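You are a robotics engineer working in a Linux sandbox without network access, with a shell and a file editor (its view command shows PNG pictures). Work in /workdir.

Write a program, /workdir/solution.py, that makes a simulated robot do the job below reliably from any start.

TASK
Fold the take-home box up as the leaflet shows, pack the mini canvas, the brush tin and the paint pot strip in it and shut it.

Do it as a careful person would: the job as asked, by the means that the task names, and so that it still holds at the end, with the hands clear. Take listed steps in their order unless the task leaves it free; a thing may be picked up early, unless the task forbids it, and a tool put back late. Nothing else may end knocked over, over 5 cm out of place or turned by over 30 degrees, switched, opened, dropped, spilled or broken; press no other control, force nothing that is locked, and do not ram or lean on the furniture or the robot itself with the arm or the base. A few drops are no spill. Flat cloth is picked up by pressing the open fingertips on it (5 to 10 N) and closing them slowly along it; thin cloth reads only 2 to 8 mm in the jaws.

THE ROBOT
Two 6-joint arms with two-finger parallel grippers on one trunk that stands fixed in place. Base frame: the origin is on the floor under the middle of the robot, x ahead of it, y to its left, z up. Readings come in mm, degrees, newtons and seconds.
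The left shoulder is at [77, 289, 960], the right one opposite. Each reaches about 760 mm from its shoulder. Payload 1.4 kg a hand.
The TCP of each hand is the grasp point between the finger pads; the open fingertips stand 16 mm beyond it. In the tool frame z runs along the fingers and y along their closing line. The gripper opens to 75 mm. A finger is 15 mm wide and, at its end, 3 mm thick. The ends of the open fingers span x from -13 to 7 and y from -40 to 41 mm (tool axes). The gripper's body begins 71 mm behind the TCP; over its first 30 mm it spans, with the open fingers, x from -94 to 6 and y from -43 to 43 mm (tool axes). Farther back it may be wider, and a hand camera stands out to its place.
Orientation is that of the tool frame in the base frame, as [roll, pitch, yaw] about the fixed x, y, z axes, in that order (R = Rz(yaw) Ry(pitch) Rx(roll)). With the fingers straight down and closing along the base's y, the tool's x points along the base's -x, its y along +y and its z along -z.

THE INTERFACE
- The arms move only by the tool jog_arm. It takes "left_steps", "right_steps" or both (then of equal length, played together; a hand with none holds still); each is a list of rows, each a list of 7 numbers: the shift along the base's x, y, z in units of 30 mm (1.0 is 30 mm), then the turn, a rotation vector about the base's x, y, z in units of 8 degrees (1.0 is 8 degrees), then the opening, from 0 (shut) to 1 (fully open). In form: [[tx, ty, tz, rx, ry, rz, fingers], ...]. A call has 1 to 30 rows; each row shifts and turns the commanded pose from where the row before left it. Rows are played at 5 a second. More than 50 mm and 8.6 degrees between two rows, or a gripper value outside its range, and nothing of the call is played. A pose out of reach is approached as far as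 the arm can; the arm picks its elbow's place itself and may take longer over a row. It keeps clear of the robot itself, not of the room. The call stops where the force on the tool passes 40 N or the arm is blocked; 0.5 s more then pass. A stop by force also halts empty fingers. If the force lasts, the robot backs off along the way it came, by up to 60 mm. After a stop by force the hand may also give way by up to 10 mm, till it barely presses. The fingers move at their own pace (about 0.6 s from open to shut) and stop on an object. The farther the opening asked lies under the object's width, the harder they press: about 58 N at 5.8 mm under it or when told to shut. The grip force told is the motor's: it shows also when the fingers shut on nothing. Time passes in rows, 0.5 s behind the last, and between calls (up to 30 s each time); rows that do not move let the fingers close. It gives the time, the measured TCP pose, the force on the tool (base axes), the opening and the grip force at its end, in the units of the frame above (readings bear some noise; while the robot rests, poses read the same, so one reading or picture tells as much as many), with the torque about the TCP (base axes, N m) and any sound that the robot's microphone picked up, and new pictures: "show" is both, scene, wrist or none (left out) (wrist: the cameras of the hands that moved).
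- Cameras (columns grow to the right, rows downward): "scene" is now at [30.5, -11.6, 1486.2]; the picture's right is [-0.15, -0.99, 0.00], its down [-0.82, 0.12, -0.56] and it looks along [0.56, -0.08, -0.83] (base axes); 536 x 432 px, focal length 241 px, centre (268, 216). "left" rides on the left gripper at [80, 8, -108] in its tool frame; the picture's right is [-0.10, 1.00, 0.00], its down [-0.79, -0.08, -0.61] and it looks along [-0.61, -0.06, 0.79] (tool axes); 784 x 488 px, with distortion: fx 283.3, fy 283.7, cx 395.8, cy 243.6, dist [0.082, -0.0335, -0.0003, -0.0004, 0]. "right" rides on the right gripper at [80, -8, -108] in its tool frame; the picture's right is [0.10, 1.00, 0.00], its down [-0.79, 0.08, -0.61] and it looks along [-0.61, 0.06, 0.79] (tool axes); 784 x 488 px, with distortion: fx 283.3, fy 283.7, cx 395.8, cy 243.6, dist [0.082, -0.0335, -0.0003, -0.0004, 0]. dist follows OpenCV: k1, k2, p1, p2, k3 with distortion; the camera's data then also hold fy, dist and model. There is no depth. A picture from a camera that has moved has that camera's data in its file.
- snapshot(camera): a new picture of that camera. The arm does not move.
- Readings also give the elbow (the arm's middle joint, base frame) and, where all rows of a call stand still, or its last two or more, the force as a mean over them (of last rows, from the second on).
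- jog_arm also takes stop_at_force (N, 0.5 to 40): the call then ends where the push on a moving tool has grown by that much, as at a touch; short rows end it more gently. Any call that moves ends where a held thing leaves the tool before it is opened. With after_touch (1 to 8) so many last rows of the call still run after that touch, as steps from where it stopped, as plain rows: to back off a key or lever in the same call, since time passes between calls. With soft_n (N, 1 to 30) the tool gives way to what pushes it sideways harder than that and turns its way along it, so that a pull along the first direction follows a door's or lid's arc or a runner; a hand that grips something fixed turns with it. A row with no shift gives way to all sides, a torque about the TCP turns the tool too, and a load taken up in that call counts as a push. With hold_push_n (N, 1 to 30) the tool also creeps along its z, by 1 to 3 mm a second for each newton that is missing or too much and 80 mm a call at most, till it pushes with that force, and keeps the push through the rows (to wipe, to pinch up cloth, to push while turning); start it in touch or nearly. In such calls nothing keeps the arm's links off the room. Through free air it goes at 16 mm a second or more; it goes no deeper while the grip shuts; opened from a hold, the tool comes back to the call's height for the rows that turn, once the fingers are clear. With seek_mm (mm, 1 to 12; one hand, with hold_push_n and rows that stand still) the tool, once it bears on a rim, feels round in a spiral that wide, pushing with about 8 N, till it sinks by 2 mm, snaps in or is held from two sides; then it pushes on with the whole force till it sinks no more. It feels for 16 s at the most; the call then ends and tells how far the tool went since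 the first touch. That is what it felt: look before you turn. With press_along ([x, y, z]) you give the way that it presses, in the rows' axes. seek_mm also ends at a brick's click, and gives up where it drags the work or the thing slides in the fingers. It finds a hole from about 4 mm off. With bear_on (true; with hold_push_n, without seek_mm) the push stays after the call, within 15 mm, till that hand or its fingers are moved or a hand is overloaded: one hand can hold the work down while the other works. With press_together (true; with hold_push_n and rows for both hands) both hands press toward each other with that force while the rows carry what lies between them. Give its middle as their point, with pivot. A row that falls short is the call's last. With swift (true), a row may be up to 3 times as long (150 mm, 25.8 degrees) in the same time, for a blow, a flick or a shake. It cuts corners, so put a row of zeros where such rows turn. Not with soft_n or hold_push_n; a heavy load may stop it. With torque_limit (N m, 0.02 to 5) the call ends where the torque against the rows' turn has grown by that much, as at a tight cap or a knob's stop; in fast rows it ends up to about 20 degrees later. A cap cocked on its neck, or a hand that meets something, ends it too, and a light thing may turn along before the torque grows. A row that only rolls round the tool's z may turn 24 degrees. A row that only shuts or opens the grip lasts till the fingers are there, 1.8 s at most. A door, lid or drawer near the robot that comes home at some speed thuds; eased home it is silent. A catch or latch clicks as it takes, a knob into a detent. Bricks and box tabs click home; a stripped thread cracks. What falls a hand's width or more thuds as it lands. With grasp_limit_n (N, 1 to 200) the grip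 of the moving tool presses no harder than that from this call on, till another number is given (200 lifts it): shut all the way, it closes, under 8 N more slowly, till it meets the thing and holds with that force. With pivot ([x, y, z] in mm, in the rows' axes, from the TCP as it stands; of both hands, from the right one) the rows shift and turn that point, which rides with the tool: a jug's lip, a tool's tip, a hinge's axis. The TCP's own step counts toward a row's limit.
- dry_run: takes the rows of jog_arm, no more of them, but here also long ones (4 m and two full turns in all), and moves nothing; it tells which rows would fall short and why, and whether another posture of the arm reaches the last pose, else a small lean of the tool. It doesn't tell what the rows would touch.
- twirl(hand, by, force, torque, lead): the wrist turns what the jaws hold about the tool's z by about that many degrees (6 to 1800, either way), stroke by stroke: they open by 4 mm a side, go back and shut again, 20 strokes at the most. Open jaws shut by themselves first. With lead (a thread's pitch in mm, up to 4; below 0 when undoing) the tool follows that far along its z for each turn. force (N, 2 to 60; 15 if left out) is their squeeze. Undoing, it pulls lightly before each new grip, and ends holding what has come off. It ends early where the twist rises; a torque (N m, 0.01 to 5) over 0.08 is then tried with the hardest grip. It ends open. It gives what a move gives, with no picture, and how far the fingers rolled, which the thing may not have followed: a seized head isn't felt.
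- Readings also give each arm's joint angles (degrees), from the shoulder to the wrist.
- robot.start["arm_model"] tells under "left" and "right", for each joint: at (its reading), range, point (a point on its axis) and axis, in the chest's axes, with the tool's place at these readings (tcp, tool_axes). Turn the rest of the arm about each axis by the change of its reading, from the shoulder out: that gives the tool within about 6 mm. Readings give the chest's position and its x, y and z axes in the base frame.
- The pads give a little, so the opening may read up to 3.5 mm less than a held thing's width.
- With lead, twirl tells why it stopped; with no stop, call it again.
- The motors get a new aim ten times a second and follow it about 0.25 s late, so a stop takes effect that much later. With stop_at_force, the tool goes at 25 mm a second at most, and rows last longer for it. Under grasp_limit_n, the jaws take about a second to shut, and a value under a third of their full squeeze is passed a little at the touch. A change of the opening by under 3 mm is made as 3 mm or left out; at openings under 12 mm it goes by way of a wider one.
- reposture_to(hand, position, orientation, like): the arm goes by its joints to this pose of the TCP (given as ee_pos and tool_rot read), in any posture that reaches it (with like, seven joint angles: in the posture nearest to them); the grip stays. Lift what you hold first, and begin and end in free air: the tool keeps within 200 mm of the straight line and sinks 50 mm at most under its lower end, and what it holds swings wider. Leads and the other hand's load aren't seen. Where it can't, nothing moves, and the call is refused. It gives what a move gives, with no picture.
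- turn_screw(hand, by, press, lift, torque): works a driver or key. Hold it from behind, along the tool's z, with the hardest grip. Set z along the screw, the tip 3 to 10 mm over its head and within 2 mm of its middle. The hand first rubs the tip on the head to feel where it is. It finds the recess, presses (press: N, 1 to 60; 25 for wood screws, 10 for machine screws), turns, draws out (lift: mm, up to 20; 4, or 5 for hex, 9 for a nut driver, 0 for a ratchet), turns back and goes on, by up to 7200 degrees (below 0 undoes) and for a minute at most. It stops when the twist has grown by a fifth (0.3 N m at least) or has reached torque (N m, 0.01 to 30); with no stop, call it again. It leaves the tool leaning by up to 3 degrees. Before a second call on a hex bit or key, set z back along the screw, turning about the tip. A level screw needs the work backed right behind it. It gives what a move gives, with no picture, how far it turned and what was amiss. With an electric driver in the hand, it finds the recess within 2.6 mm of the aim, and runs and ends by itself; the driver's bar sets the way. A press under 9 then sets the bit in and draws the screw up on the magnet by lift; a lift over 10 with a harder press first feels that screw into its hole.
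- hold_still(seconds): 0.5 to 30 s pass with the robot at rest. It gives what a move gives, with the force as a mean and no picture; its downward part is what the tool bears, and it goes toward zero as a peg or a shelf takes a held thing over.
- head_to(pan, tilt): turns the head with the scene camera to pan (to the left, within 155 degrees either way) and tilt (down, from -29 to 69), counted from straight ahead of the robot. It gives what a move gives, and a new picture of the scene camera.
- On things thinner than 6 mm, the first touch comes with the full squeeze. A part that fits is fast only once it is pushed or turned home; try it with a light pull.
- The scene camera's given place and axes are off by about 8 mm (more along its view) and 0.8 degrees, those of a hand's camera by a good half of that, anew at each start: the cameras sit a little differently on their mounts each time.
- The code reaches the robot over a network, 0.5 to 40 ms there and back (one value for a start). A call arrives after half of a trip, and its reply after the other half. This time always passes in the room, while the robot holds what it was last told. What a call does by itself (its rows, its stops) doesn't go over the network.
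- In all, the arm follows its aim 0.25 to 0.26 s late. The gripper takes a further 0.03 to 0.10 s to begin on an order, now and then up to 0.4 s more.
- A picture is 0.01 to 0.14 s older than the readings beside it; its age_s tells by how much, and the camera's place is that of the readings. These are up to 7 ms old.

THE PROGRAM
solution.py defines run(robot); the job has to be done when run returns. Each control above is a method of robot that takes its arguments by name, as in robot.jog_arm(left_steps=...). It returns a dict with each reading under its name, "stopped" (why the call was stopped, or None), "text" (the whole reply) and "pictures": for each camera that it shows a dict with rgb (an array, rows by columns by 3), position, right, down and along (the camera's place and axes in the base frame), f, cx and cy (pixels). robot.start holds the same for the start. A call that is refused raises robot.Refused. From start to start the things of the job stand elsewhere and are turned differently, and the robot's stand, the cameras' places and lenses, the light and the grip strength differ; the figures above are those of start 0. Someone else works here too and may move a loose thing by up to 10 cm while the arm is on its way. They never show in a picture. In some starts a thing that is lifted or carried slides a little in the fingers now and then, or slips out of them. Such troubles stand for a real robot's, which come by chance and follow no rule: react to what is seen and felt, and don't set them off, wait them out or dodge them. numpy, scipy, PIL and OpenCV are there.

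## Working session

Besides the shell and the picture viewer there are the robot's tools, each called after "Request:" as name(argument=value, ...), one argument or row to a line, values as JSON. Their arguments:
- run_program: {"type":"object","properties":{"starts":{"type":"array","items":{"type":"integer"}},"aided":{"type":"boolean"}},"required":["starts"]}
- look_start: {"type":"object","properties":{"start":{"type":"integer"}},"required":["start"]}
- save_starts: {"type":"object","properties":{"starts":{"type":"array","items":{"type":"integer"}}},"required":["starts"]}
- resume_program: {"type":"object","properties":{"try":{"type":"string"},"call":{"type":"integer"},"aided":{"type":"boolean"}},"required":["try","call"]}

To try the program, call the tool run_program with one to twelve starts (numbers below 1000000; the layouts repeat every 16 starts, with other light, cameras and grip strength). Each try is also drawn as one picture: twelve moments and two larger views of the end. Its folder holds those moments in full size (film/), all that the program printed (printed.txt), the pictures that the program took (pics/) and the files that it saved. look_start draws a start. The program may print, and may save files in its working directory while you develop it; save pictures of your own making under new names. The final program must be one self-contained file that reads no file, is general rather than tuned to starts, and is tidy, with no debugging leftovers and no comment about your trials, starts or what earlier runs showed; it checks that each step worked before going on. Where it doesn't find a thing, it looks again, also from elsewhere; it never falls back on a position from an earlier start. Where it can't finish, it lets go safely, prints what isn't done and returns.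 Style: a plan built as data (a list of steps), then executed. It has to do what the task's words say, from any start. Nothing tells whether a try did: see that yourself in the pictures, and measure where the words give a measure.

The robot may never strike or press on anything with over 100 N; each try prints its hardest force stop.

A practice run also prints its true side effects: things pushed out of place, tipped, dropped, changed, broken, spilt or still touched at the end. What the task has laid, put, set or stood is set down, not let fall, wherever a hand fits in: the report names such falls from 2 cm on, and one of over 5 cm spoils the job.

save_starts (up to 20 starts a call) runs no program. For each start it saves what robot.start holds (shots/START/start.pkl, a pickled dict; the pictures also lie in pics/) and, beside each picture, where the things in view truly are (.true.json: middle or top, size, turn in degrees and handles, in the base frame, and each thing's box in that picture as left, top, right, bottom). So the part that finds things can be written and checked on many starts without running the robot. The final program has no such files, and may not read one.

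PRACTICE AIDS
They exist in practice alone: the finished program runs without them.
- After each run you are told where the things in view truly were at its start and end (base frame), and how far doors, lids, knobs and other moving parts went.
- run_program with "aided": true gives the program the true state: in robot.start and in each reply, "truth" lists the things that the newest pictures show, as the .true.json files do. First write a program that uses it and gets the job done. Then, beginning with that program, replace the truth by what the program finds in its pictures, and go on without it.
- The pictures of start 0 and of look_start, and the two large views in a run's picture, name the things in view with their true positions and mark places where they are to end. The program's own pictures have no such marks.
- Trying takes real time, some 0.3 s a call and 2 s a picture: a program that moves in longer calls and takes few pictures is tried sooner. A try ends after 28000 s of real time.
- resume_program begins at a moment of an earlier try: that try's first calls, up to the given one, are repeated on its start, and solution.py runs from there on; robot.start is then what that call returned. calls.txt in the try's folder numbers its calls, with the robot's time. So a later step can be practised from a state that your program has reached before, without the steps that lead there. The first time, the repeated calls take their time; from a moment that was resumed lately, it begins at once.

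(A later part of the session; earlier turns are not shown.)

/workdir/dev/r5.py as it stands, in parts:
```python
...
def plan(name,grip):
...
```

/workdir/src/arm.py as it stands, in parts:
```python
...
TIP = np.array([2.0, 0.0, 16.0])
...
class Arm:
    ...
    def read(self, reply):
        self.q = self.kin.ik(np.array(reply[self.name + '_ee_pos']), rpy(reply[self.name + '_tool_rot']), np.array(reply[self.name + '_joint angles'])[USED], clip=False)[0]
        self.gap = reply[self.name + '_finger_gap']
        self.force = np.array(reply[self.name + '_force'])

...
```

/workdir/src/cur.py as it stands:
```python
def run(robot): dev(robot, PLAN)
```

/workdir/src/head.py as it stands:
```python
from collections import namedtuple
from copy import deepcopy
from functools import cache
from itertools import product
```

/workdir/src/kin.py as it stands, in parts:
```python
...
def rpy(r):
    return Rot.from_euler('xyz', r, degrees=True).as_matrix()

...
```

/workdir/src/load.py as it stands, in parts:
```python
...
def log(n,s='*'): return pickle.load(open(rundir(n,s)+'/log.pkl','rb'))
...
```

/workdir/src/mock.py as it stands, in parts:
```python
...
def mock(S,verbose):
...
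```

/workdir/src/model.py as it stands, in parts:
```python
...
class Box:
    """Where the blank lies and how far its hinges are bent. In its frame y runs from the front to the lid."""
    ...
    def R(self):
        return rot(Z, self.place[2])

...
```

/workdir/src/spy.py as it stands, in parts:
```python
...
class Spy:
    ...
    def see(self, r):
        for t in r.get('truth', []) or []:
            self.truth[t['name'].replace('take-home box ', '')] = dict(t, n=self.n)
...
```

```bash
cd /workdir/src; cut -c1-170 ../runs/079_start6/log.txt | grep -v '^[0-9]* aim ' | grep -v unexplained | sed -n 2,215p | grep -v '^ ' | head -150
```

```text
2 table 188.0 564.0 498.0 [214|96%] off=0.0,0.0,0.0  box=351,-124,731,152,0
== find the hands t=3
== make room t=6
CKPT 3 5 == lay the blank straight t=6
23 look [214,206|96,96%] off=-0.1,0.6,0.2  box=395,-158,732,170,0
41 look [245,209|95,97%] off=0.3,0.0,0.2  box=397,-159,731,177,0
CKPT 4 42 == calibrate the left hand t=59
55 mount [  76.2    4.6 -102.3] was [  80.5    7.4 -106.7] 
CKPT 5 55 == calibrate the right hand t=81
69 mount [  78.6   -5.9 -113.3] was [  81.1   -8.7 -109.3] 
CKPT 6 69 == fold the far side up t=103
80 look [229,210|97,100%] off=3.5,1.8,0.2  box=379,-163,731,177,0
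80 stroke sideF from -1: [59 56  0  1] 
86 top r -89,3,24 e=11,2,-3/1,-1,-1 F=4,-0,20 g=47.7/15 sideF=57 box=368,-163,731,178,0
93 look [264,252|90,91%] off=2.9,1.2,0.2 sideF:48/28 
93 stroke sideF from 48: [137  25   0   1] 
99 top r -68,1,8 e=-1,1,-0/-0,0,-0 F=-5,1,13 g=18.0/0 sideF=11
106 look [208,211|97,97%] off=3.7,1.0,0.4  box=374,-159,731,177,0
106 stroke sideF from 8: [59 56  0  1] 
112 top r -97,1,26 e=4,1,-2/0,0,0 F=-2,0,17 g=46.6/9 sideF=72
119 look [283,255|92,93%] off=2.9,1.2,0.4 sideF:46/38 
119 stroke sideF from 46: [137  25   0   1] 
125 top r -69,1,7 e=-1,1,-1/-1,0,-0 F=-6,-0,13 g=15.6/3 sideF=115 box=375,-159,731,177,0
132 look [281,269|96,96%] off=3.1,1.3,0.9  sideF=65 box=374,-157,731,177,0
132 stroke sideF from 63: [137  25   0   1] 
138 top r -59,2,10 e=0,2,-0/-0,0,-0 F=-5,0,13 g=26.8/5 sideF=135
145 look [282,262|96,95%] off=3.6,1.5,0.8 sideF:74/78 sideF=78 fearF=-1 bearF=-1
CKPT 7 145 == fold the near side up t=252
145 stroke sideN from 1: [47 44  0 -1] 
151 top r 108,1,23 e=3,1,-1/0,-1,-0 F=8,-0,15 g=48.4/12 sideN=48 box=372,-156,731,177,0
158 look [281,251|93,94%] off=2.9,2.0,0.8 sideF:74/78 sideN=24 box=374,-157,731,177,0
158 stroke sideN from 24: [82. 44.  0. -1.] 
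164 top r 89,-1,23 e=-1,-1,-0/-1,0,-1 F=5,1,19 g=49.5/7 sideN=84
171 look [379,292|92,82%] off=3.4,1.7,0.8 sideF:74/78 sideN=46
171 stroke sideN from 46: [137  25   0  -1] 
177 top r 72,0,9 e=3,1,1/-0,-1,0 F=7,1,20 g=19.8/6 sideN=128
184 look [372,258|93,76%] off=5.1,1.8,1.0  sideN=76 fearN=-1 bearN=-1
CKPT 8 184 == turn the near back ear in t=330
190 hold l 58,-188,2 e=3,-0,-2/-0,-1,-1 F=3,-3,22 g=0.0/38 
194 grip (-1, -12, 0) r 87,119,31 e=0,1,-1/0,-0,0 F=-1,2,3 g=2.2/52 sideN=89 bearN=1
198 top r 78,57,32 e=-1,-2,-0/-1,0,-0 F=-1,-3,0 g=2.2/52 bearN=165 front=-3 inner=2 box=376,-157,733,177,1
206 look [372,232|91,75%] off=4.3,-0.3,0.2 sideF:74/78 bearN:-1/95 sideN=77 bearN=95 front=-1
211 grip (-1, -12, 0) r 88,119,31 e=1,1,-1/0,-0,-0 F=0,-0,2 g=0.0/37 
217 look [372,253|91,78%] off=4.3,-0.6,0.1 bearN:98/95 
CKPT 9 217 == turn the far back ear in t=396
222 grip (1, 0, 0) r -86,138,29 e=1,0,-3/-0,0,-0 F=-4,0,0 g=2.2/52 sideF=89 inner=0
226 top r -63,39,32 e=10,-1,-0/0,-2,2 F=4,-1,-3 g=2.2/52 sideF=86 bearF=159 front=-3 box=371,-159,734,176,0
234 look [371,251|90,73%] off=3.9,-0.5,0.2 bearN:98/95 sideF=78 bearF=92 front=-1 box=371,-159,732,176,0
CKPT 10 234 == turn the far front ear in t=440
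239 grip (1, 0, 12) r -75,-139,35 e=1,-2,3/-1,0,1 F=2,1,1 g=2.2/52 sideF=89 fearF=13
242 top r -58,-42,34 e=1,4,2/0,-1,1 F=-1,-0,2 g=2.2/52 fearF=148
250 look [378,254|91,74%] off=5.4,-0.4,-0.0 fearF:80/85 bearN:98/95 bearF:96/92 sideF=78 fearF=85
CKPT 11 250 == turn the near front ear in t=475
259 hold l -55,-188,4 e=0,-0,-0/1,-1,0 F=4,-1,22 g=0.0/37 box=371,-161,732,176,0
264 grip (-1, -12, 0) r 87,-118,31 e=-0,-0,-1/-0,-0,-1 F=2,2,-0 g=2.2/52 sideN=89 fearN=1
266 top r 69,-64,32 e=-0,0,-0/-0,-1,-1 F=-2,-2,-2 g=2.2/53 fearN=144
274 look [385,293|93,82%] off=4.4,1.5,0.1 fearF:81/85 bearF:96/92 sideN=77 fearN=83 box=374,-162,732,177,0
CKPT 12 274 == crease the wall top t=522
289 lifted r 86,17,52 e=-1,4,0/0,0,0 F=0,1,1 g=2.2/36 sideN=85 back=2 box=375,-166,747,177,6
291 under l 15,-183,15 e=-2,-0,1/-0,0,0 F=-0,-1,2 g=0.0/40 box=374,-168,747,177,6
298 look [367,268|90,79%] off=6.6,-0.5,0.3 fearF:81/85 front:9/2 sideN=77 front=2 box=374,-169,738,176,3
303 hold r 23,-123,4 e=1,1,0/0,1,-0 F=0,0,24 g=0.0/40 sideF=83 fearF=80 front=0 top=10 inner=8 back=-0 box=378,-175,732,177,0
313 up l 16,-149,44 e=-2,-0,1/1,0,-0 F=0,-3,-3 g=0.0/40 top=67 inner=11
321 look [383,289|93,83%] off=4.5,-0.1,1.0 bearF:97/92 front:4/0 top:14/36 inner:15/1 sideF=78 top=36 inner=1
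336 look [395,308|94,83%] off=4.1,-0.4,0.2 bearF:97/92 front:4/0 top:13/35 inner:15/1 box=385,-161,731,178,0
347 lifted r 87,14,53 e=-1,2,1/0,-0,0 F=0,0,-3 g=2.2/52 sideN=85 back=2 box=385,-163,748,178,6
349 under l 18,-182,15 e=-0,1,1/0,0,0 F=-0,-1,1 g=0.0/40 
356 look [384,287|93,79%] off=4.0,0.5,0.5 fearF:75/80 bearN:99/95 bearF:96/92 top:18/35 inner:13/1 sideN=77 top=35 back=-0 box=387,-162,732,178,0
361 hold r 21,-120,3 e=-1,4,-1/-0,0,-0 F=2,0,23 g=0.0/37 sideF=80
374 up l 19,-150,41 e=1,-2,-1/-0,-0,-0 F=-0,-3,-2 g=0.0/40 top=75 inner=8
382 look [391,293|94,82%] off=3.8,0.1,0.3 fearF:76/80 bearN:100/95 bearF:96/92 top:23/42 inner:14/1 sideF=78 top=42 inner=1
CKPT 13 382 == fold the front wall up and roll it over  t=673
387 hold r 17,21,4 e=-1,1,-0/-0,0,0 F=1,3,27 g=0.0/37 
409 up l 15,-98,42 e=-3,-1,-4/-1,1,0 F=-0,-3,-4 g=0.0/40 sideN=75 sideF=76 fearN=87 fearF=87 front=81
CKPT u 409 411 open l 18,-82,65 e=0,-1,-3/-0,0,-0 F=1,-3,-2 g=51.0/1 fearN=89 fearF=88 front=83 top=47
413 curl 60 l 18,-70,65 e=-0,5,3/2,0,-1 F=2,-3,2 g=51.0/0 sideN=77 sideF=78 fearN=104 fearF=103 front=92 top=49 inner=3
415 curl 75 l 17,-69,60 e=-1,3,3/1,0,-0 F=4,-3,3 g=48.2/1 sideN=80 sideF=80 fearN=107 fearF=106 top=60 inner=7
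417 curl 90 l 18,-69,59 e=0,2,7/2,-0,-0 F=2,-1,6 g=45.3/2 sideN=82 sideF=82 fearN=111 fearF=110 top=64 inner=11
419 curl 100 l 17,-71,58 e=-1,1,10/1,-1,-0 F=2,0,11 g=45.5/2 sideN=83 sideF=83 inner=19
421 curl 110 l 17,-73,47 e=-1,-1,4/1,-1,-0 F=3,2,13 g=43.1/3 sideN=92 sideF=92 fearN=108 fearF=107 front=88 top=82 inner=24
423 curl 120 l 17,-73,46 e=-1,-0,8/1,-1,-0 F=3,2,14 g=41.6/7 fearN=106 top=80 inner=26
425 curl 130 l 17,-74,45 e=-1,1,13/2,-0,0 F=3,0,14 g=40.5/10 fearF=106 top=78 inner=30
427 curl 145 l 17,-77,45 e=-1,1,17/2,-0,0 F=3,-1,11 g=33.2/9 sideN=88 fearN=94 fearF=103 top=70 inner=46
429 curl 160 l 16,-83,33 e=-2,-1,7/0,0,0 F=-1,6,3 g=24.4/1 sideN=89 sideF=89 fearN=90 fearF=90 top=88 inner=62
431 curl 170 l 16,-85,32 e=-2,0,9/0,0,0 F=-3,5,3 g=17.2/4 top=92 inner=69
433 curl 180 l 16,-85,33 e=-2,3,11/1,0,1 F=-3,5,3 g=14.5/23 front=89 top=83 inner=82
436 low l 16,-79,13 e=-2,3,1/1,0,0 F=0,-1,3 g=25.7/1 top=87 inner=73
443 shut l 15,-86,13 e=-3,0,4/0,0,1 F=-1,-1,5 g=8.6/52 top=73 inner=108
453 look [373,269|89,66%] off=3.3,-0.0,0.3 fearN:98/84 fearF:103/86 bearF:98/92 front:113/52 top:71/48 inner:105/61 
CKPT 14 453 == click the tabs into their slots t=751
461 shut r 48,-82,49 e=3,6,41/0,-2,-0 F=-1,3,31 g=27.7/7 sideN=90 sideF=90 fearN=96 front=61 top=50 inner=69
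463 a12 g0 F0 r 46,-86,54 e=1,3,46/-0,-2,-0 F=-2,3,25 g=27.5/6 fearN=95
465 a16 g0 F4 r 46,-86,54 e=1,2,46/-0,-3,-0 F=-4,2,28 g=27.5/6 top=49 inner=71
467 a19 g0 F10 r 50,-84,51 e=4,5,43/-1,-4,-2 F=-8,2,31 g=24.6/7 top=45 inner=75
470 a22 g0 F16 r 49,-83,59 e=1,1,1/0,-0,0 F=-3,-2,2 g=0.0/25 fearN=90 front=59 inner=73 box=386,-154,731,177,0
473 a22 g0 F22 r 51,-83,59 e=-0,0,1/-0,-0,-0 F=-2,-1,4 g=0.0/0 inner=76
476 a22 g0 F28 r 53,-84,59 e=-0,-0,1/-0,0,-0 F=-2,-1,4 g=0.0/0 top=44 box=383,-153,731,178,0
479 a22 g14 F28 r 58,-82,59 e=-0,0,1/-0,0,-0 F=-3,-1,4 g=14.1/0 fearN=92 front=62 top=45 inner=74 box=378,-156,731,178,0
482 a22 g20 F28 r 84,-83,60 e=1,-1,2/-0,-0,-0 F=-3,-1,3 g=20.0/1 fearN=89 top=48 inner=72 box=348,-156,732,176,0
485 a22 g30 F28 r 85,-85,60 e=0,-0,2/-0,-0,-0 F=-1,0,3 g=29.9/0 front=60 top=49 inner=70
491 look [391,317|88,85%] off=3.2,-0.8,0.2 fearN:101/85 fearF:102/86 bearN:99/94 bearF:96/92 top:41/48 inner:72/61 
499 shut r 47,-89,8 e=2,-1,-0/0,-1,-0 F=3,1,3 g=2.6/12 sideN=76 sideF=78 fearN=91 fearF=86 top=81 inner=101 box=366,-151,732,176,0
501 a12 g0 F0 r 43,-90,8 e=-2,-3,1/1,1,-0 F=3,2,4 g=2.6/12 sideN=78 top=82 box=370,-150,733,175,1
503 a16 g0 F4 r 41,-91,16 e=-3,-3,8/1,2,-0 F=4,2,11 g=2.6/12 box=371,-150,738,175,4
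505 a19 g0 F10 r 39,-93,21 e=-6,-5,14/1,2,0 F=5,2,21 g=2.6/12 box=371,-149,743,175,7
507 a22 g0 F16 r 38,-94,23 e=-6,-7,16/1,2,0 F=6,2,29 g=2.6/12 front=31 top=80 inner=104 box=372,-148,747,175,9
510 a22 g0 F22 r 37,-96,28 e=0,-0,0/0,0,0 F=-0,-1,4 g=2.6/12 front=29
513 a22 g0 F28 r 37,-98,27 e=0,0,0/0,0,0 F=-1,-1,4 g=2.6/13 sideF=79 fearN=89 front=28 back=2 box=372,-147,744,174,8
516 a22 g14 F28 r 47,-91,11 e=0,-0,0/0,0,0 F=-0,-0,4 g=13.6/0 sideN=73 sideF=92 fearN=103 front=33 inner=101 back=-0 box=380,-145,731,173,0
518 a22 g20 F28 r 49,-91,8 e=4,-3,0/-0,0,1 F=3,1,30 g=19.6/0 fearN=99 inner=102 box=380,-143,732,173,0
520 a22 g30 F28 r 49,-87,9 e=4,1,1/0,0,0 F=3,1,30 g=29.5/0 fearN=97
526 look [380,312|82,78%] off=3.2,-0.1,0.6 bearF:97/91 top:50/76 inner:39/99 sideF=78 fearN=100 fearF=102 top=76 inner=99 box=379,-146,732,173,0
534 shut r 44,-92,9 e=-1,-4,1/-1,-0,0 F=2,2,4 g=2.6/13 fearN=89 fearF=86 front=26 top=82 inner=100
536 a12 g0 F0 r 46,-91,9 e=1,-3,1/-0,-0,-1 F=3,2,4 g=2.6/10 sideN=74
538 a16 g0 F4 r 46,-91,10 e=1,-3,2/-0,-1,-1 F=2,1,7 g=2.6/10 
540 a19 g0 F10 r 44,-91,13 e=-1,-4,5/1,-0,-1 F=5,2,17 g=2.6/10 back=-2 box=380,-146,735,173,2
542 a22 g0 F16 r 43,-90,18 e=-2,-3,10/2,1,-0 F=5,2,25 g=2.6/10 box=382,-147,739,173,4
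544 a22 g0 F22 r 45,-88,15 e=-0,-1,7/2,0,-0 F=6,1,30 g=2.6/10 
547 a22 g0 F28 r 43,-89,18 e=-0,-0,1/-0,-0,-0 F=-1,0,3 g=2.6/10 
549 a22 g14 F28 r 57,-88,17 e=12,-0,9/0,-2,0 F=7,1,30 g=13.4/0 sideF=89 fearF=90 front=30 top=80 inner=104 box=384,-142,732,173,1
551 a22 g20 F28 r 57,-88,16 e=11,-0,7/0,-2,1 F=5,3,30 g=20.2/0 sideF=92 fearN=91 back=-3 lid=-2 box=386,-141,736,173,3
553 a22 g30 F28 r 55,-99,15 e=9,-11,7/-3,-2,2 F=4,-0,28 g=30.8/3 fearN=96 box=387,-134,765,173,22
559 look [382,313|82,80%] off=3.3,-1.4,0.8 bearN:98/94 bearF:96/91 top:56/76 inner:39/98 
567 shut r 45,-93,9 e=0,-5,1/-1,0,0 F=-0,-2,6 g=2.4/13 fearN=90 fearF=86 front=24 top=83 inner=100 box=390,-136,732,173,0
569 a12 g0 F0 r 42,-93,8 e=-3,-5,0/-1,1,-1 F=3,2,2 g=2.4/11 sideN=71 box=395,-136,732,173,0
571 a16 g0 F4 r 43,-94,9 e=-2,-6,1/-2,0,-1 F=1,1,6 g=2.4/10 fearF=88 inner=101
573 a19 g0 F10 r 43,-94,11 e=-2,-5,3/-1,1,-1 F=4,2,14 g=2.4/11 
575 a22 g0 F16 r 40,-93,16 e=-4,-5,8/0,1,-0 F=6,2,23 g=2.4/10 lid=-1 box=397,-137,738,174,3
577 a22 g0 F22 r 42,-92,13 e=-3,-4,6/1,1,0 F=6,2,28 g=2.4/10 
580 a22 g0 F28 r 41,-92,16 e=-0,-0,1/-0,0,-0 F=-1,0,4 g=2.4/10 sideF=79 front=26
583 a22 g14 F28 r 54,-91,16 e=0,0,0/-0,0,-0 F=-0,0,3 g=14.3/0 sideF=92 fearN=93 fearF=90 front=30 top=80 inner=104 box=400,-132,732,174,0
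586 a22 g20 F28 r 54,-90,16 e=-0,0,1/0,0,0 F=-0,-0,4 g=20.5/0 fearN=92 box=401,-130,732,174,0
589 a22 g30 F28 r 54,-89,16 e=0,-0,0/-0,-0,-0 F=0,0,2 g=30.4/0 fearN=89 box=403,-127,732,175,0
595 look [372,319|80,81%] off=3.6,-0.5,0.4 fearN:98/83 fearF:97/86 bearN:99/94 bearF:96/91 front:35/28 top:58/50 inner:35/63 
Traceback (most recent call last):
<run_path>.Trouble: it did not come out right
FAILED click the tabs into their slots: Trouble('it did not come out right')
```

```bash
cd /workdir/src; cat > t3.py <<'E'
exec(open('head.py').read()); exec(open('load.py').read())
def dump(run,s,a,b,h='right'):
    L=log(run,s); 
    for d in L:
        if a<=d['n']<=b and d['call']!='snapshot':
            box=Box(*d['box'][0]); A=d['arms'][h]
            p=np.array(d[h+'_ee_pos']); R=rpy(d[h+'_tool_rot'])
            rows=d['kw'].get(h+'_steps')
            print(d['n'],d['call'],None if rows is None else len(rows),'t',d['time_s'],'tip',box.R.T@(p+R@TIP-box.t),'z',box.R.T@R[:,2]*57,'F',box.R.T@d[h+'_force'],'g',d[h+'_finger_gap'],d[h+'_finger_force'],'lead',A['q_cmd']-A['q'],(d['stopped'] or '')[:60])
dump(79,14,654,661); dump(79,3,529,535); dump(79,6,441,448,'left')
E
python3 t3.py; ls ../runs/079_start14 ../runs/079_start14/film | head -60 | tr '\n' ' '; grep -E '^ *(659|660) ' ../runs/079_start14/calls.txt | cut -c1-300
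```

```text
655 jog_arm 17 t 1085.4 tip [120.7 224.6  71.1] z [ -2.    3.2 -56.9] F [-2.2 -0.3 -0.3] g 56.0 0.0 lead [ -16.9  -17.3   58.1  -44.2    2.4 -104.2] 
657 jog_arm 7 t 1087.6 tip [122.6 225.7   5.9] z [ -2.    3.4 -56.9] F [ 0.3 -0.8  0.7] g 56.0 0.1 lead [ -0.6  12.4   5.3 -18.7   0.8  -1.9] 
658 jog_arm 4 t 1088.9 tip [121.3 221.2   5. ] z [ -2.3   2.  -56.9] F [-1.5 -0.3 -1.2] g 56.0 0.0 lead [-0.5 -2.9  0.6 -1.  -2.2 -1.9] 
659 jog_arm 11 t 1091.7 tip [165.7 200.2 -20.4] z [  5.4  -4.7 -56.5] F [ 0.2 -1.   1.7] g 36.0 0.0 lead [-0.5  2.3  3.   0.9 -7.  -1.1] 
660 jog_arm 9 t 1094.0 tip [118.5 201.8  -4.9] z [ 39.7  -1.4 -40.9] F [ 7.4 -2.   9.2] g 35.1 0.1 lead [  2.   36.6 -60.5  48.5   6.2  -1.2] 
661 hold_still None t 1098.5 tip [118.6 202.   -4.6] z [ 39.7  -1.3 -40.8] F [ 8.2 -2.4  9.3] g 35.1 0.1 lead [ -0.2   0.2  -1.4 -12.8   3.1  -1.6] 
530 jog_arm 17 t 892.4 tip [-85.6 216.5  66.6] z [  5.4   0.3 -56.7] F [ 3.4 -0.7  0.3] g 56.0 0.0 lead [ -17.4   33.5  -12.8  -18.6    2.8 -104.1] 
532 jog_arm 7 t 894.6 tip [-76.3 217.3   5.2] z [  7.    0.3 -56.6] F [ 1.2 -0.9  5.5] g 55.8 0.0 lead [ -0.4   7.2   5.2 -12.6   0.5  -1. ] 
533 jog_arm 4 t 895.9 tip [-90.9 217.6   7.5] z [  4.1   0.4 -56.8] F [ 0.7 -0.7 -0.5] g 56.0 0.2 lead [-0.2 -2.1 -1.3 -3.9  0.4  0.8] 
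534 jog_arm 11 t 897.1 tip [-89.7 217.    1.1] z [  4.4   0.4 -56.8] F [ 0.2 -0.9  3.8] g 55.9 0.1 lead [-0.3  6.5  4.  -2.8 -5.3  0.3] stopped in row 4 (right hand): the force on the tool passed 
535 jog_arm None t 898.4 tip [-89.6 216.9   1.2] z [  4.5   0.3 -56.8] F [ 1.5 -0.1  0.4] g 55.9 0.0 lead [0. 0. 0. 0. 0. 0.] 
441 jog_arm None t 735.0 tip [ 16.8 -79.5  19. ] z [  0.4   4.6 -56.8] F [ 0.3 -0.7 -0.8] g 9.9 2.3 lead [0. 0. 0. 0. 0. 0.] 
442 jog_arm 6 t 736.7 tip [ 19.2 -77.9  17.7] z [  0.6   4.6 -56.8] F [-0.5 -1.4  5.2] g 8.6 51.7 lead [ 0.9  3.2 -0.7  1.1 -1.1 -0.6] 
444 jog_arm 6 t 738.6 tip [ 24.6 -79.6   9. ] z [  1.8   4.  -56.8] F [ 2.  -2.2  1.2] g 39.6 0.0 lead [ 0.6  3.  -0.7  1.1 -1.  -0.7] 
445 jog_arm 4 t 739.9 tip [ 14.9 -77.3  78.2] z [  0.2   5.4 -56.7] F [-0.   1.1 -1.5] g 39.6 0.0 lead [-0.7 -5.7 -9.4 12.6 -0.5 -0.6] 
446 jog_arm None t 742.3 tip [ 18.2 -80.8  79.1] z [  1.    4.7 -56.8] F [-1.1  1.8 -1. ] g 39.6 0.1 lead [-0.2 -1.6 -1.5  2.6 -0.6 -0.4] 
447 jog_arm None t 743.4 tip [ 18.  -80.8  79.2] z [  0.9   4.7 -56.8] F [-1.3  1.6 -0.6] g 39.6 0.0 lead [-0.1 -1.6 -1.4  1.4 -0.6 -0.3] 
448 jog_arm 2 t 744.3 tip [ 15.  -77.4 103.9] z [  0.8   4.9 -56.8] F [ 3.4 -2.1  0.8] g 39.6 0.1 lead [ -0.2   6.2 -16.   13.1  -0.6  -0.4] 
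../runs/079_start14: calls.txt ck_10.pkl ck_11.pkl ck_12.pkl ck_13.pkl ck_14.pkl ck_15.pkl ck_16.pkl ck_3.pkl ck_4.pkl ck_5.pkl ck_6.pkl ck_7.pkl ck_8.pkl ck_9.pkl ck_u.pkl film film.png log.pkl log.txt looks.pkl pics printed.txt solution.py  ../runs/079_start14/film: 00_0s.png 01_88s.png 02_189s.png 03_376s.png 04_477s.png 05_625s.png 06_777s.png 07_900s.png 08_1000s.png 09_1068s.png 10_1119s.png 11_1142s.png 659 1091.7 s jog_arm
660 1094.0 s jog_arm
```

```bash
cd /workdir/src; cat see.py things.py
```

```text
GLARE = 0.3  # pixels by which a bright face spreads over its edge

def sample_edges(step=5.0):
    """Points along the panels' outlines: panel, place, outward normal, and whether they lie on the panel's hinge."""
    rows = []
    for k, (name, (parent, _, _, outline)) in enumerate(PANELS.items()):
        outline = np.array(outline, float)
        for a, b in zip(outline, np.roll(outline, -1, 0)):
            length = np.linalg.norm(b - a)
            n, count = np.array([b[1] - a[1], a[0] - b[0]]) / length, int(length / step + 0.3)
            for s in (np.arange(count) + 0.5) / max(count, 1):
                p = a + s * (b - a)
                if not any(q[0] == name and inside(q[3], p + n) for q in PANELS.values()):
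                    rows.append((k, *p, 0, *n, 0, parent is not None and inside(PANELS[parent][3], p + n)))
    rows = np.array(rows, float)
    return rows[:, 0].astype(int), rows[:, 1:4], rows[:, 4:7], rows[:, 7] > 0

EDGE_PANEL, EDGE_AT, EDGE_OUT, EDGE_FOLD = sample_edges()
PANEL_WALLS = [ConvexHull(p[3]).equations for p in PANELS.values()]

def on_panels(names):
    return np.isin(EDGE_PANEL, [list(PANELS).index(n) for n in names])

def lookup(image, uv):
    """The pixels nearest to these places; zero outside the picture."""
    u, v = np.rint(uv[..., 0]).astype(int), np.rint(uv[..., 1]).astype(int)
    ok = (u >= 0) & (v >= 0) & (u < image.shape[1]) & (v < image.shape[0])
    return image[v * ok, u * ok] * ok.reshape(ok.shape + (1,) * (image.ndim - 2))

def grown(mask, by):
    return cv2.dilate(mask.astype(np.float32), cv2.getStructuringElement(cv2.MORPH_ELLIPSE, (2 * by + 1,) * 2))

def blurred(image, sigma):
    return cv2.GaussianBlur(image.astype(np.float32), (0, 0), sigma)

class View:
    """A picture made ready for finding card: the card is yellower than the table, and the robot is grey."""

    def __init__(self, cam, near, doubt):
        self.cam, self.doubt = cam, np.repeat(doubt, 3)
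        self.pixel = np.linalg.norm(cam.t - near) / cam.f[0]
        self.fine = 1 if self.pixel > 2 else 2
        level = np.log(blurred(cam.rgb, 0.6 * self.fine) + 8)
        tint = level[..., :2] - level[..., 1:]
        grey = tint[(cam.mask > 0) & (np.abs(tint).sum(2) < 0.18) & (level[..., 1] < 5.45)]
        red, yellow = (tint - np.median(grey, 0) if len(grey) else tint).transpose(2, 0, 1)
        self.colour = np.dstack([np.sqrt(blurred(cam.rgb[..., 1], 0.5 * self.fine) + 8) / 5, 1.5 * red, 1.5 * yellow])
        self.red, self.yellow, self.warmth, hue = red, yellow, red + yellow, 0.6 * yellow - red
        around = cam.project(near + np.mgrid[-150:151:10, -300:301:10, 0:1].reshape(3, -1).T)
        hues = lookup(hue, around)[lookup(self.warmth * (cam.mask == 0), around) > 0.2]
        table = min(np.percentile(hues, 30), np.percentile(hues, 90) - 0.11) if len(hues) > 20 else -0.1
        self.cold = (self.warmth < 0.13) | (cam.mask > 0)
        self.card = np.clip((hue - table - 0.04) / 0.05, 0, 1) * ~self.cold
        self.free = 1 - grown(self.cold, 2 * self.fine)
        self.free[:3] = self.free[-3:] = self.free[:, :3] = self.free[:, -3:] = 0
        gx, gy = (cv2.Sobel(self.colour, cv2.CV_32F, *d) * self.fine / 8 for d in ((1, 0), (0, 1)))
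        xx, xy, yy = (gx * gx).sum(2), (gx * gy).sum(2), (gy * gy).sum(2)
        near_card = grown(blurred(self.card, 0.6 * self.fine), 2 * self.fine)
        self.grain = np.dstack([xx - yy, 2 * xy]) * (self.free * near_card / (xx + yy + 0.05 ** 2))[..., None]

    def edge_map(self, blur_mm):
        """For each pixel the direction of the card's edge there (as a doubled angle), and whether it is in plain view."""
        sigma = max(0.7, blur_mm / self.pixel)
        return np.dstack([blurred(self.grain, sigma) * max(1, sigma / self.fine), self.free])

    def edges(self, box, chosen=True, **angles):
        """The edge points that should show: their numbers, places, and the picture's direction across them."""
        eye = self.cam.t
        R, t = (np.array(a) for a in zip(*box.world_frames(**angles).values()))
        bend = np.array([0] + [angles.get(n, box.angle[n]) for n in HINGES])
        i = np.nonzero(chosen & (~EDGE_FOLD | (bend[EDGE_PANEL] > 35)))[0]
        k = EDGE_PANEL[i]
        eyes = np.einsum('kji,kj->ki', R, eye - t)
        P = np.einsum('nij,nj->ni', R[k], EDGE_AT[i] + CARD * (eyes[k, 2:] > CARD / 2) * Z) + t[k]
        out = np.einsum('nij,nj->ni', R[k], EDGE_OUT[i])
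        uv = self.cam.project(P)
        along = self.cam.project(P + np.cross(R[k, :, 2], out)) - uv
        across = along[:, ::-1] * [1, -1] / (np.linalg.norm(along, axis=1, keepdims=True) + 1e-9)
        rays = np.stack([P, P + 4 * out]) - eye
        far = np.linalg.norm(rays, axis=-1)
        first, what = np.full(far.shape, 1e9), np.full(far.shape, -1)
        for j, walls in enumerate(PANEL_WALLS):
            d = rays @ R[j]
            s = (CARD / 2 - eyes[j, 2]) / (d[..., 2] + 1e-9)
            hit = ((eyes[j, :2] + s[..., None] * d[..., :2]) @ walls[:, :2].T + walls[:, 2]).max(-1) < 1.5
            hit &= (k != j) & (s > 0) & (s * far < first)
            first[hit], what[hit] = (s * far)[hit], j
        upward = R[:, 2, 2] * np.sign(eyes[:, 2])
        alike = (what[1] >= 0) & (np.abs(upward[what[1]] - upward[k]) < 0.25) & (out[:, 2] < 0.6)
        ok = (first[0] > far[0] - 7) & ~alike & ((P - eye) @ self.cam.R[:, 2] > 30) & (np.linalg.norm(along, axis=1) * self.pixel > 0.25)
        return i[ok], P[ok], across[ok]

    def support(self, edge_map, P, across):
        """How well the picture bears out edges at these points."""
        seen = lookup(edge_map, self.cam.project(P))
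        agree = seen[..., 0] * (across[:, 0] ** 2 - across[:, 1] ** 2) + seen[..., 1] * 2 * across[:, 0] * across[:, 1]
        return ((np.clip(agree, 0, 0.7) - 0.2) * seen[..., 2]).sum(-1)

    def match(self, P, across, reach):
        """How many pixels across each point the nearest strong edge of card lies, and whether there is one."""
        uv = self.cam.project(P)
        steps = np.arange(-reach - 1, reach + 1.01, 0.5)
        line = (uv[:, None] + steps[:, None] * across[:, None]).astype(np.float32)
        grain = cv2.remap(self.grain, line[..., 0], line[..., 1], cv2.INTER_LINEAR)[:, 1:-1]
        colour = cv2.remap(self.colour, line[..., 0], line[..., 1], cv2.INTER_LINEAR)
        agree = grain[..., 0] * (across[:, :1] ** 2 - across[:, 1:] ** 2) + grain[..., 1] * 2 * across[:, :1] * across[:, 1:]
        rise = np.linalg.norm(colour[:, 2:] - colour[:, :-2], axis=2)
        a, b, c = rise[:, :-2], rise[:, 1:-1], rise[:, 2:]
        score = np.where((b >= a) & (b >= c) & (agree[:, 1:-1] > 0.3), b / (1 + (steps[2:-2] / reach) ** 2), 0)
        n, j = np.arange(len(P)), score.argmax(1)
        between = 0.25 * (a - c)[n, j] / np.minimum((a - 2 * b + c)[n, j], -1e-6)
        between += GLARE * np.sign(colour[n, j + 4, 0] - colour[n, j, 0])
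        return steps[2:-2][j] + between, score[n, j] > 0, lookup(self.free, uv) > 0

def search_place(box, views, chosen, span, turn):
    """Slides and turns the box to where its edges fit the pictures best."""
    step = 3.0 if span < 50 else 5.0
    shifts = np.mgrid[-span:span + 1:step, -span:span + 1:step, 0:1].reshape(3, -1).T
    turns = np.arange(-turn, turn + 0.1, step / 2)
    score = np.zeros((len(turns), len(shifts))) - (shifts ** 2).sum(1) / span ** 2
    for view in views:
        _, P, across = view.edges(box, chosen)
        every, edge_map = 1 + len(P) // 150, view.edge_map(step * 0.7)
        for row, a in zip(score, turns):
            row += view.support(edge_map, (P[::every] - box.t) @ rot(Z, a).T + box.t + shifts[:, None], across[::every])
    a, s = np.unravel_index(score.argmax(), score.shape)
    return np.r_[shifts[s, :2], turns[a]]

def search_angle(box, views, name, low, high):
    """The angle of a hinge at which the panels that hang on it fit the pictures best."""
    chosen = on_panels(carried(name)) & ~(on_panels([name]) & EDGE_FOLD)
    angles = np.arange(low, high + 0.1, 1.0 if name in ('back', 'lid') else 2.5)
    score = -np.abs(angles - box.angle[name]) / 40
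    for view in views:
        edge_map = view.edge_map(1.3)
        score += [view.support(edge_map, *view.edges(box, chosen, **{name: a})[1:]) for a in angles]
    return angles[score.argmax()]

class Fit:
    """Fits the box's place, its hinges and the cameras' errors to the edges in some pictures."""

    def __init__(self, box, views, place_doubt=(30, 30, 10)):
        self.box, self.views = box, views
        self.moved = np.zeros(3 + len(HINGES) + 6 * len(views))
        self.doubt = np.r_[place_doubt, [5.0 if box.angle[n] > 8 else 0.3 for n in HINGES], np.ravel([v.doubt for v in views])]

    def camera_part(self, k):
        return slice(3 + len(HINGES) + 6 * k, 9 + len(HINGES) + 6 * k)

    def shift(self, d):
        self.moved += d
        self.box.place += d[:3]
        for name, by in zip(HINGES, d[3:]):
            self.box.angle[name] += by
        for k, view in enumerate(self.views):
            view.cam.nudge(d[self.camera_part(k)])

    def rows(self, k, chosen, reach):
        view, box = self.views[k], self.box
        i, P, across = view.edges(box, chosen)
        J = np.zeros((len(i), len(self.moved)))
        if len(i) == 0:
            return J, np.zeros(0), 0
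        off, found, free = view.match(P, across, max(1.5 * view.fine, np.ceil(reach / view.pixel)))
        uv = view.cam.project(P)
        g = np.stack([((view.cam.project(P + 0.1 * e) - uv) * across).sum(1) * 10 for e in np.eye(3)], 1)

        def turning(about):
            return np.radians(np.cross(P - about, g))

        J[:, :2], J[:, 2] = g[:, :2], turning(box.t)[:, 2]
        for j, (name, (R, t)) in enumerate(list(box.world_frames().items())[1:]):
            _, point, axis, _ = PANELS[name]
            J[:, 3 + j] = turning(R @ [*point, CARD / 2] + t) @ R @ [*axis, 0] * on_panels(carried(name))[i]
        J[:, self.camera_part(k)] = -np.c_[turning(view.cam.pivot), g]
        noise = 0.35 * view.fine * (1 + (P[:, 2] > TABLE + 5) + EDGE_FOLD[i])
        return (J / noise[:, None])[found & free], (off / noise)[found & free], free.sum()

    def refine(self, reaches, chosen=True):
        for reach in reaches:
            parts = [self.rows(k, chosen, reach) for k in range(len(self.views))]
            J, r = np.vstack([p[0] for p in parts]), np.concatenate([p[1] for p in parts])
            d = np.zeros(len(self.moved))
            for scale in np.geomspace(max(2, reach), max(1.5, reach / 5), 4):
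                weight = 0.15 / (1 + ((r - J @ d) / scale) ** 2)
                self.knowledge = J.T @ (J * weight[:, None]) + np.diag(self.doubt ** -2)
                d = np.linalg.solve(self.knowledge, J.T @ (weight * r) - self.moved / self.doubt ** 2)
            self.shift(d)
        self.hits = np.array([(np.abs(p[1] - p[0] @ d) < 2).sum() for p in parts])
        self.share = self.hits / np.maximum(1, [p[2] for p in parts])

    def unexplained(self, name):
        """Whether the pictures fail to show a panel's free edges where they are thought to be."""
        parts = [self.rows(k, on_panels([name]) & ~EDGE_FOLD, 2) for k in range(len(self.views))]
        shown = sum(p[2] for p in parts)
        return shown >= 10 and sum((np.abs(p[1]) < 2).sum() for p in parts) < 0.35 * shown

    def loosen(self, name, low, high):
        j = 3 + HINGES.index(name)
        self.box.angle[name] = search_angle(self.box, self.views, name, low, high)
        self.moved[j], self.doubt[j] = 0, 10

    def camera_spread(self, k):
        """The covariance of a camera's pose as the pictures alone give it."""
        knowledge, part = self.knowledge.copy(), self.camera_part(k)
        knowledge[part, part] -= np.diag(0.95 * self.doubt[part] ** -2)
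        return np.linalg.inv(knowledge)[part, part]

def table_grid(step, height=0.0, low=(100, -750), high=(850, 600)):
    """The cells of a map of the table."""
    return np.mgrid[low[0]:high[0]:step, low[1]:high[1]:step, TABLE + height:TABLE + height + 0.5][..., 0].transpose(1, 2, 0)

def drawn(outlines, yaw, step, half):
    """Outlines turned by yaw and filled, as a square map of 2 * half + 1 cells a side."""
    shape = np.zeros((8 * half + 4,) * 2, np.uint8)
    for outline in outlines:
        corners = (np.array(outline) @ rot(Z, yaw)[:2, :2].T / step + half) * 4 + 1.5
        cv2.fillPoly(shape, [np.rint(corners[:, ::-1]).astype(np.int32)], 1)
    return cv2.resize(shape.astype(np.float32), (2 * half + 1,) * 2, interpolation=cv2.INTER_AREA)

def best_match(likeness, grid, outlines, yaws, rim):
    """Where on a map (1: like the thing, -1: unlike it) a shape fits best: (score, x, y, yaw)."""
    step = grid[1, 0, 0] - grid[0, 0, 0]
    half = int((max(np.linalg.norm(o, axis=1).max() for o in outlines) + rim) / step) + 2
    padded, best = np.pad(likeness, half), (-9, 0, 0, 0)
    for yaw in yaws:
        shape = drawn(outlines, yaw, step, half)
        ring = grown(shape, int(rim / step + 0.5)) - shape
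        score = cv2.matchTemplate(padded, (shape / shape.sum() - ring / ring.sum()) / 2, cv2.TM_CCORR)
        best = max(best, (score.max(), *grid[np.unravel_index(score.argmax(), score.shape)][:2], yaw))
    return best

def find_blank(view):
    """The flat blank's rough place, from the shape of the card in a picture."""
    grid = table_grid(6.0)
    likeness = view.cam.warp(grid, ((2 * view.card - 1) * (view.cam.mask == 0)).astype(np.float32))
    score, *place = best_match(likeness, grid, [p[3] for p in PANELS.values()], range(0, 360, 3), 30)
    return Box(*place) if score > 0.4 else None
ITEMS = {'mini canvas': (70.0, 50.0, 16.0), 'brush tin': (100.0, 36.0, 16.0), 'paint pot strip': (112.0, 26.0, 18.0)}

def footprint(name):
    return np.array([(-1, -1), (1, -1), (1, 1), (-1, 1)]) * ITEMS[name][:2] / 2

def item_likeness(view, name):
    """For each pixel: 1 where it looks like the item's top, -1 where it looks like table or card."""
    red, yellow = view.red, view.yellow
    light = blurred(view.cam.rgb.min(2), 0.5 * view.fine)
    plain = (view.warmth < 0.17) & (np.abs(red) < 0.2) & (yellow > -0.2)
    white = np.clip((light / np.percentile(light[view.cam.mask == 0], 97) - 0.55) / 0.3, 0, 1) * plain
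    teal = np.clip(-red / 0.3 - 0.3, 0, 1) * (yellow > -0.3) * blurred(view.cam.rgb[..., 1], 0.5 * view.fine)
    teal = np.minimum(teal / max(60, np.percentile(teal[teal > 20], 70) if (teal > 20).any() else 0), 1)
    if name == 'brush tin':
        score = 2 * np.maximum(teal, 0.5 * white) - 1
    elif name == 'mini canvas':
        score = 1.5 * white + 0.5 * plain - 1
    else:
        paint = (red > 0.45) | (yellow > 0.75) | (yellow < -0.2)
        score = np.maximum(1.2 * white + 0.8 * plain, 2 * paint) - 1
    return (score * (view.cam.mask == 0)).astype(np.float32)

def find_item(view, name, near=None, span=130, floor=0.0):
    """An item's place (x, y, yaw), or None."""
    likeness, height = item_likeness(view, name), ITEMS[name][2] + floor
    low, high = ((170, -450), (750, 520)) if near is None else (near[:2] - span - 70, near[:2] + span + 70)
    grid = table_grid(3.0, height, low, high)
    score, *place = best_match(view.cam.warp(grid, blurred(likeness, 1.2 / view.pixel)), grid, [footprint(name)], range(0, 180, 6), 9)
    if score < 0.55:
        return None
    grid = table_grid(1.0, height, np.array(place[:2]) - 80, np.array(place[:2]) + 80)
    return np.array(best_match(view.cam.warp(grid, likeness), grid, [footprint(name)], place[2] + np.arange(-6, 6.1, 1), 5)[1:])

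def line_steps(values, seen, band):
    """For each row of a map, the greatest change in its values across a nearly level line through that row."""
    rows, cols = np.indices(seen.shape).astype(np.float32)
    both = np.dstack([values * seen[..., None], seen]).astype(np.float32)
    steps = []
    for slope in np.arange(-0.1, 0.101, 0.01):
        sheared = cv2.remap(both, cols, rows + np.float32(slope) * (cols - seen.shape[1] / 2), cv2.INTER_LINEAR)
        bands = cv2.blur(sheared, (1, band), anchor=(0, 0))
        weight = bands[band:, :, -1:] * bands[:-band, :, -1:]
        level = bands[..., :-1] / (bands[..., -1:] + 1e-6)
        steps.append(np.linalg.norm(((level[band:] - level[:-band]) * weight).sum(1) / (weight.sum(1) + 10), axis=1))
    return np.pad(np.max(steps, 0), (band, 0))

def first_line(steps, least):
    """The first row at which the steps peak above the least, or else the last row."""
    peaks = np.nonzero((steps > least) & (steps >= np.roll(steps, -1)))[0]
    return peaks[0] if len(peaks) else len(steps) - 1

def find_table(view, box, items):
    """The free part of the table: x of its near edge, x of the things that stand at its back, y of its left end."""
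    grid, spots = table_grid(4.0), np.array(list(items.values()))
    x, y = grid[:, 0, 0], grid[0, :, 1]
    layers = (view.warmth, np.log(view.cam.rgb[..., 1] + 8.0), view.card, view.cam.mask)
    warmth, light, card, hidden = (view.cam.warp(grid, a.astype(np.float32)) for a in layers)
    covered = (card > 0.5) | (hidden > 0) | (np.linalg.norm(grid[..., None, :2] - spots[:, :2], axis=-1).min(-1) < 60)
    seen = 1 - grown(covered, 2)
    rows, cols = x < spots[:, 0].min(), (y > box.place[1] - 250) & (y < spots[:, 1].max() + 40)
    near = x[rows][::-1][first_line(line_steps(warmth[rows][::-1, cols, None], seen[rows][::-1, cols], 4), 0.1)]
    rows, cols = (x > near + 20) & (x < near + 300), y > spots[:, 1].max()
    looks = np.dstack([1.5 * warmth, light])[rows][:, cols].transpose(1, 0, 2)
    end = y[cols][first_line(line_steps(looks, seen[rows][:, cols].T, 3), 0.065)]
    standing = cv2.erode(((warmth < 0.15) & (hidden == 0) & (grid[..., 0] > near + 200)).astype(np.uint8), np.ones((9, 17), np.uint8))
    standing = standing[:, (y > box.place[1] - 300) & (y < box.place[1] + 350)].sum(1) > 5
    return near, x[standing.argmax()] - 16 if standing.any() else x[-1], end
```

```bash
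cd /workdir/src; cat mock.py; cat > b.sh <<'E'
#!/bin/bash
# b.sh "RUN:start:CK ..."|-  < run-body ; S="layouts for the mock"
cd /workdir/src; cat > cur.py
if [ "$1" = "-" ]; then echo > resume.py; else python3 - $1 <<'P'
import sys,glob,base64,zlib,pickle
out=[]
for spec in sys.argv[1:]:
    r=spec.split(':'); d=glob.glob(f'/workdir/runs/{int(r[0]):03d}_start{r[1]}')[0]
    b=open(f'{d}/ck_{r[2]}.pkl','rb').read()
    out.append(base64.b64encode(zlib.compress(b)).decode())
    print(d.split('/')[-1],'call',pickle.loads(b)['n'])
open('resume.py','w').write('RESUME = %r\n'%out)
P
fi
cat head.py kin.py cam.py model.py see.py things.py arm.py const.py job1.py job2.py job3.py plan0.py plan.py spy.py devjob.py resume.py cur.py > ../solution.py; python3 -m py_compile ../solution.py
OMP_NUM_THREADS=1 OPENBLAS_NUM_THREADS=1 python3 mock.py $S 2>&1 | tail -${TAIL:-25} | cut -c1-200
E
```

```text
import os,pickle,sys,time,json,numpy as np
os.makedirs('/tmp/mock',exist_ok=True); os.chdir('/tmp/mock')
def mock(S,verbose):
    G={'__name__':'x'}; exec(compile(open('/workdir/solution.py').read(),'solution.py','exec'),G)
    st=pickle.load(open(f'/workdir/shots/{S}/start.pkl','rb'))
    TR={}
    for cam in ('scene','left','right'): TR.update({t['name']:t for t in json.load(open(f'/workdir/shots/{S}/pics/000_{cam}.true.json'))['things']})
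    T=[0.0]
    class Fake:
        start=st; Refused=Exception
        def __getattr__(self,n):
            def f(**k):
                rows=len(k.get('left_steps') or k.get('right_steps') or [])
                T[0]+=0.2*rows+0.5*(rows>0)+k.get('seconds',0)
                return dict({a:b for a,b in st.items() if a!='truth'},stopped=None,text='time_s',left_finger_force=10,right_finger_force=10)
            return f
    def take(self,reply):
        self.reply=reply
        for a in self.arm.values(): a.q=a.goal+a.flex(a.goal,a.load); a.gap=max(a.opening,2.5)
    W=G['Worker']; G['Rig'].take=take; G['Rig'].settle=lambda *a,**k: False
    NEAR={0:364,1:292,2:352,3:225,4:225,5:256,6:192,7:250,8:215,9:292,10:196,11:260,12:264,13:240,14:360,15:240}
    def survey(self):
        self.park('left','right'); b=TR['take-home box']; self.box=G['Box'](*b['centre'][:2],b['yaw']%360)
        self.items={n:np.array([*TR[n]['centre'][:2],TR[n]['yaw']]) for n in G['ITEMS']}
        self.near=NEAR[S]; self.back=self.near+365; self.end=b['centre'][1]+600
    def look(self,*hands,guesses=(),**k): self.watch(*[h for h in hands if h not in self.busy])
    def reg(self,h,*a,**k): self.rig.arm[h].seen=self.rig.arm[h].seen or [0]; return True
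    class V: cam=type('C',(),dict(rgb=np.zeros((488,784,3),np.uint8)))
    W.survey,W.look,W.register=survey,look,reg
    W.view=lambda *a,**k: V; W.find_items=W.confirm=lambda *a,**k: None; W.holds=lambda *a: True
    W.tell=lambda self,tag,*a,**k: verbose and tag.startswith(('carry','stroke')) and print('  ',tag)
    G['Rig'].picture=lambda *a: V.cam
    G['find_item']=lambda view,name,near,*a: np.array(near,float)
    W.lay_straight=lambda self: self.place(self.work_x(),G['WORK_Y'])
    J=G['Job']
    def after(name,fn):
        f=getattr(J,name)
        def g(self,*a): f(self,*a); fn(self,*a)
        g.__name__=name; setattr(J,name,g)
    def cr(self,n,rest): a=self.box.angle; a[n]=27 if a[n]<15 else min(rest,78 if n[0]=='s' else 93) if a[n]>40 or n=='flap' else 45
    after('crease',cr)
    sh=J.shove
    def shove(self,paths,*a,**k):
        sh(self,paths,*a,**k)
        if k.get('check') is False:
            n=min(self.items,key=lambda n: np.linalg.norm(self.items[n][:2]-paths['left'][0][:2])); self.items[n][:2]=paths['left'][-1][:2]; print('   shoved',n)
    J.shove=shove
    after('tuck',lambda self,n,rest: self.box.angle.update({n:rest-(12 if self.box.angle['front']<70 else 0)}))
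    after('bend_top',lambda self: self.box.angle.update(top=46))
    after('raise_front',lambda self: self.box.angle.update(front=90))
    after('roll_front',lambda self: self.box.angle.update(front=90,top=90,inner=90,sideN=90,sideF=90,fearN=90,fearF=90))
    after('click',lambda self: setattr(self.rig,'clicks',2))
    G['find_tips']=lambda *a: None
    G['PLAN'][:]=[s._replace(action=getattr(G['Job'],{'survey':'survey'}.get(s.action.__name__,s.action.__name__))) for s in G['PLAN']]
    G['Spy'].ckpt=lambda *a,**k: None; G['Spy'].save=lambda s: None; G['Spy'].state=lambda *s: ''
    G['MOCK']=True
    BOX={'body':([-94,-43,-150],[6,43,-71]),'cam':([62,-22,-126],[98,22,-92]),'wrist':([-84,-40,-270],[-4,40,-150]),'fing':([-64,-23,-71],[7,23,-45])}
    JOB=[]; WORST={}
    init=W.__init__
    def ini(self,*a): init(self,*a); JOB.append(self)
    W.__init__=ini
    def pts(lo,hi,n=4): return np.stack(np.meshgrid(*[np.linspace(a,b,n) for a,b in zip(lo,hi)]),-1).reshape(-1,3)
    def dist(P,lo,hi): return np.linalg.norm(np.maximum(0,np.maximum(lo-P,P-hi)),axis=1).min()
    def note(k,d):
        if d<WORST.get(k,1e9): WORST[k]=d
    play=G['Rig'].play
    def pl(self,paths,**k):
        j=JOB[0]; O={}
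        if j.box is None or os.environ.get('FAST'): return play(self,paths,**k)
        for name,(R,t) in j.box.world_frames().items():
            poly=np.array(G['PANELS'][name][3],float)
            P=np.concatenate([np.linspace(a,b,10) for a,b in zip(poly,np.roll(poly,-1,0))])
            O[name]=np.c_[P,np.full(len(P),1.4)]@R.T+t
        n=max(len(p) for p in paths.values())
        for i in list(range(0,n,3))+[n-1]:
            S_={}
            for h,a in self.arm.items():
                q,g=(paths[h][min(i,len(paths[h])-1)][:2]) if h in paths else (a.goal,a.opening)
                S_[h]=(*a.true(q,0*q),g)
            for h in paths:
                p,R,g=S_[h]; po,Ro,_=S_['left' if h=='right' else 'right']
                for part,(lo,hi) in BOX.items():
                    lo,hi=np.array(lo,float),np.array(hi,float)
                    if part=='fing': lo[1]-=g/2; hi[1]+=g/2
                    Wp=pts(lo,hi)@R.T+p
                    note((h[0],part,'table'),Wp[:,2].min()-730)
                    note((h[0],part,'BACK'),np.maximum(j.back+0.3*(Wp[:,2]-730)-Wp[:,0],Wp[:,2]-1000).min()-10)
                    if Wp[:,2].min()<990:
                        for name,P in O.items(): note((h[0],part,name),dist((P-p)@R,lo,hi)+6)
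                    if np.linalg.norm(p-po)<400:
                        for o,(l2,h2) in BOX.items(): note((h[0],part,'other-'+o),dist((Wp-po)@Ro,np.array(l2),np.array(h2))-15)
        return play(self,paths,**k)
    G['Rig'].play=pl
    def report(step):
        w=sorted((d,k) for k,d in WORST.items() if d<10)[:3]; WORST.clear()
        if w: print('  near:',step.what[:28],[(' '.join(k),round(d)) for d,k in w])
    G['AFTER']=report
    import io,contextlib
    t=time.time(); text=io.StringIO()
    with contextlib.redirect_stdout(text): G['run'](Fake())
    L=[l for l in text.getvalue().split('\n') if l and l!='END' and (verbose or not l.startswith(('==','stroke')))]
    L=[l for i,l in enumerate(L) if l not in L[:i]]
    return '\n'.join(L+[f'mock {S}: sim {T[0]:.0f}s cpu {time.time()-t:.1f}s'])
if __name__=='__main__':
    from multiprocessing import Pool
    os.environ['OMP_NUM_THREADS']='1'
    S=[int(a) for a in sys.argv[1:]] or [3]
    print('\n'.join(Pool(2).starmap(mock,[(s,bool(os.environ.get('V'))) for s in S])))
```

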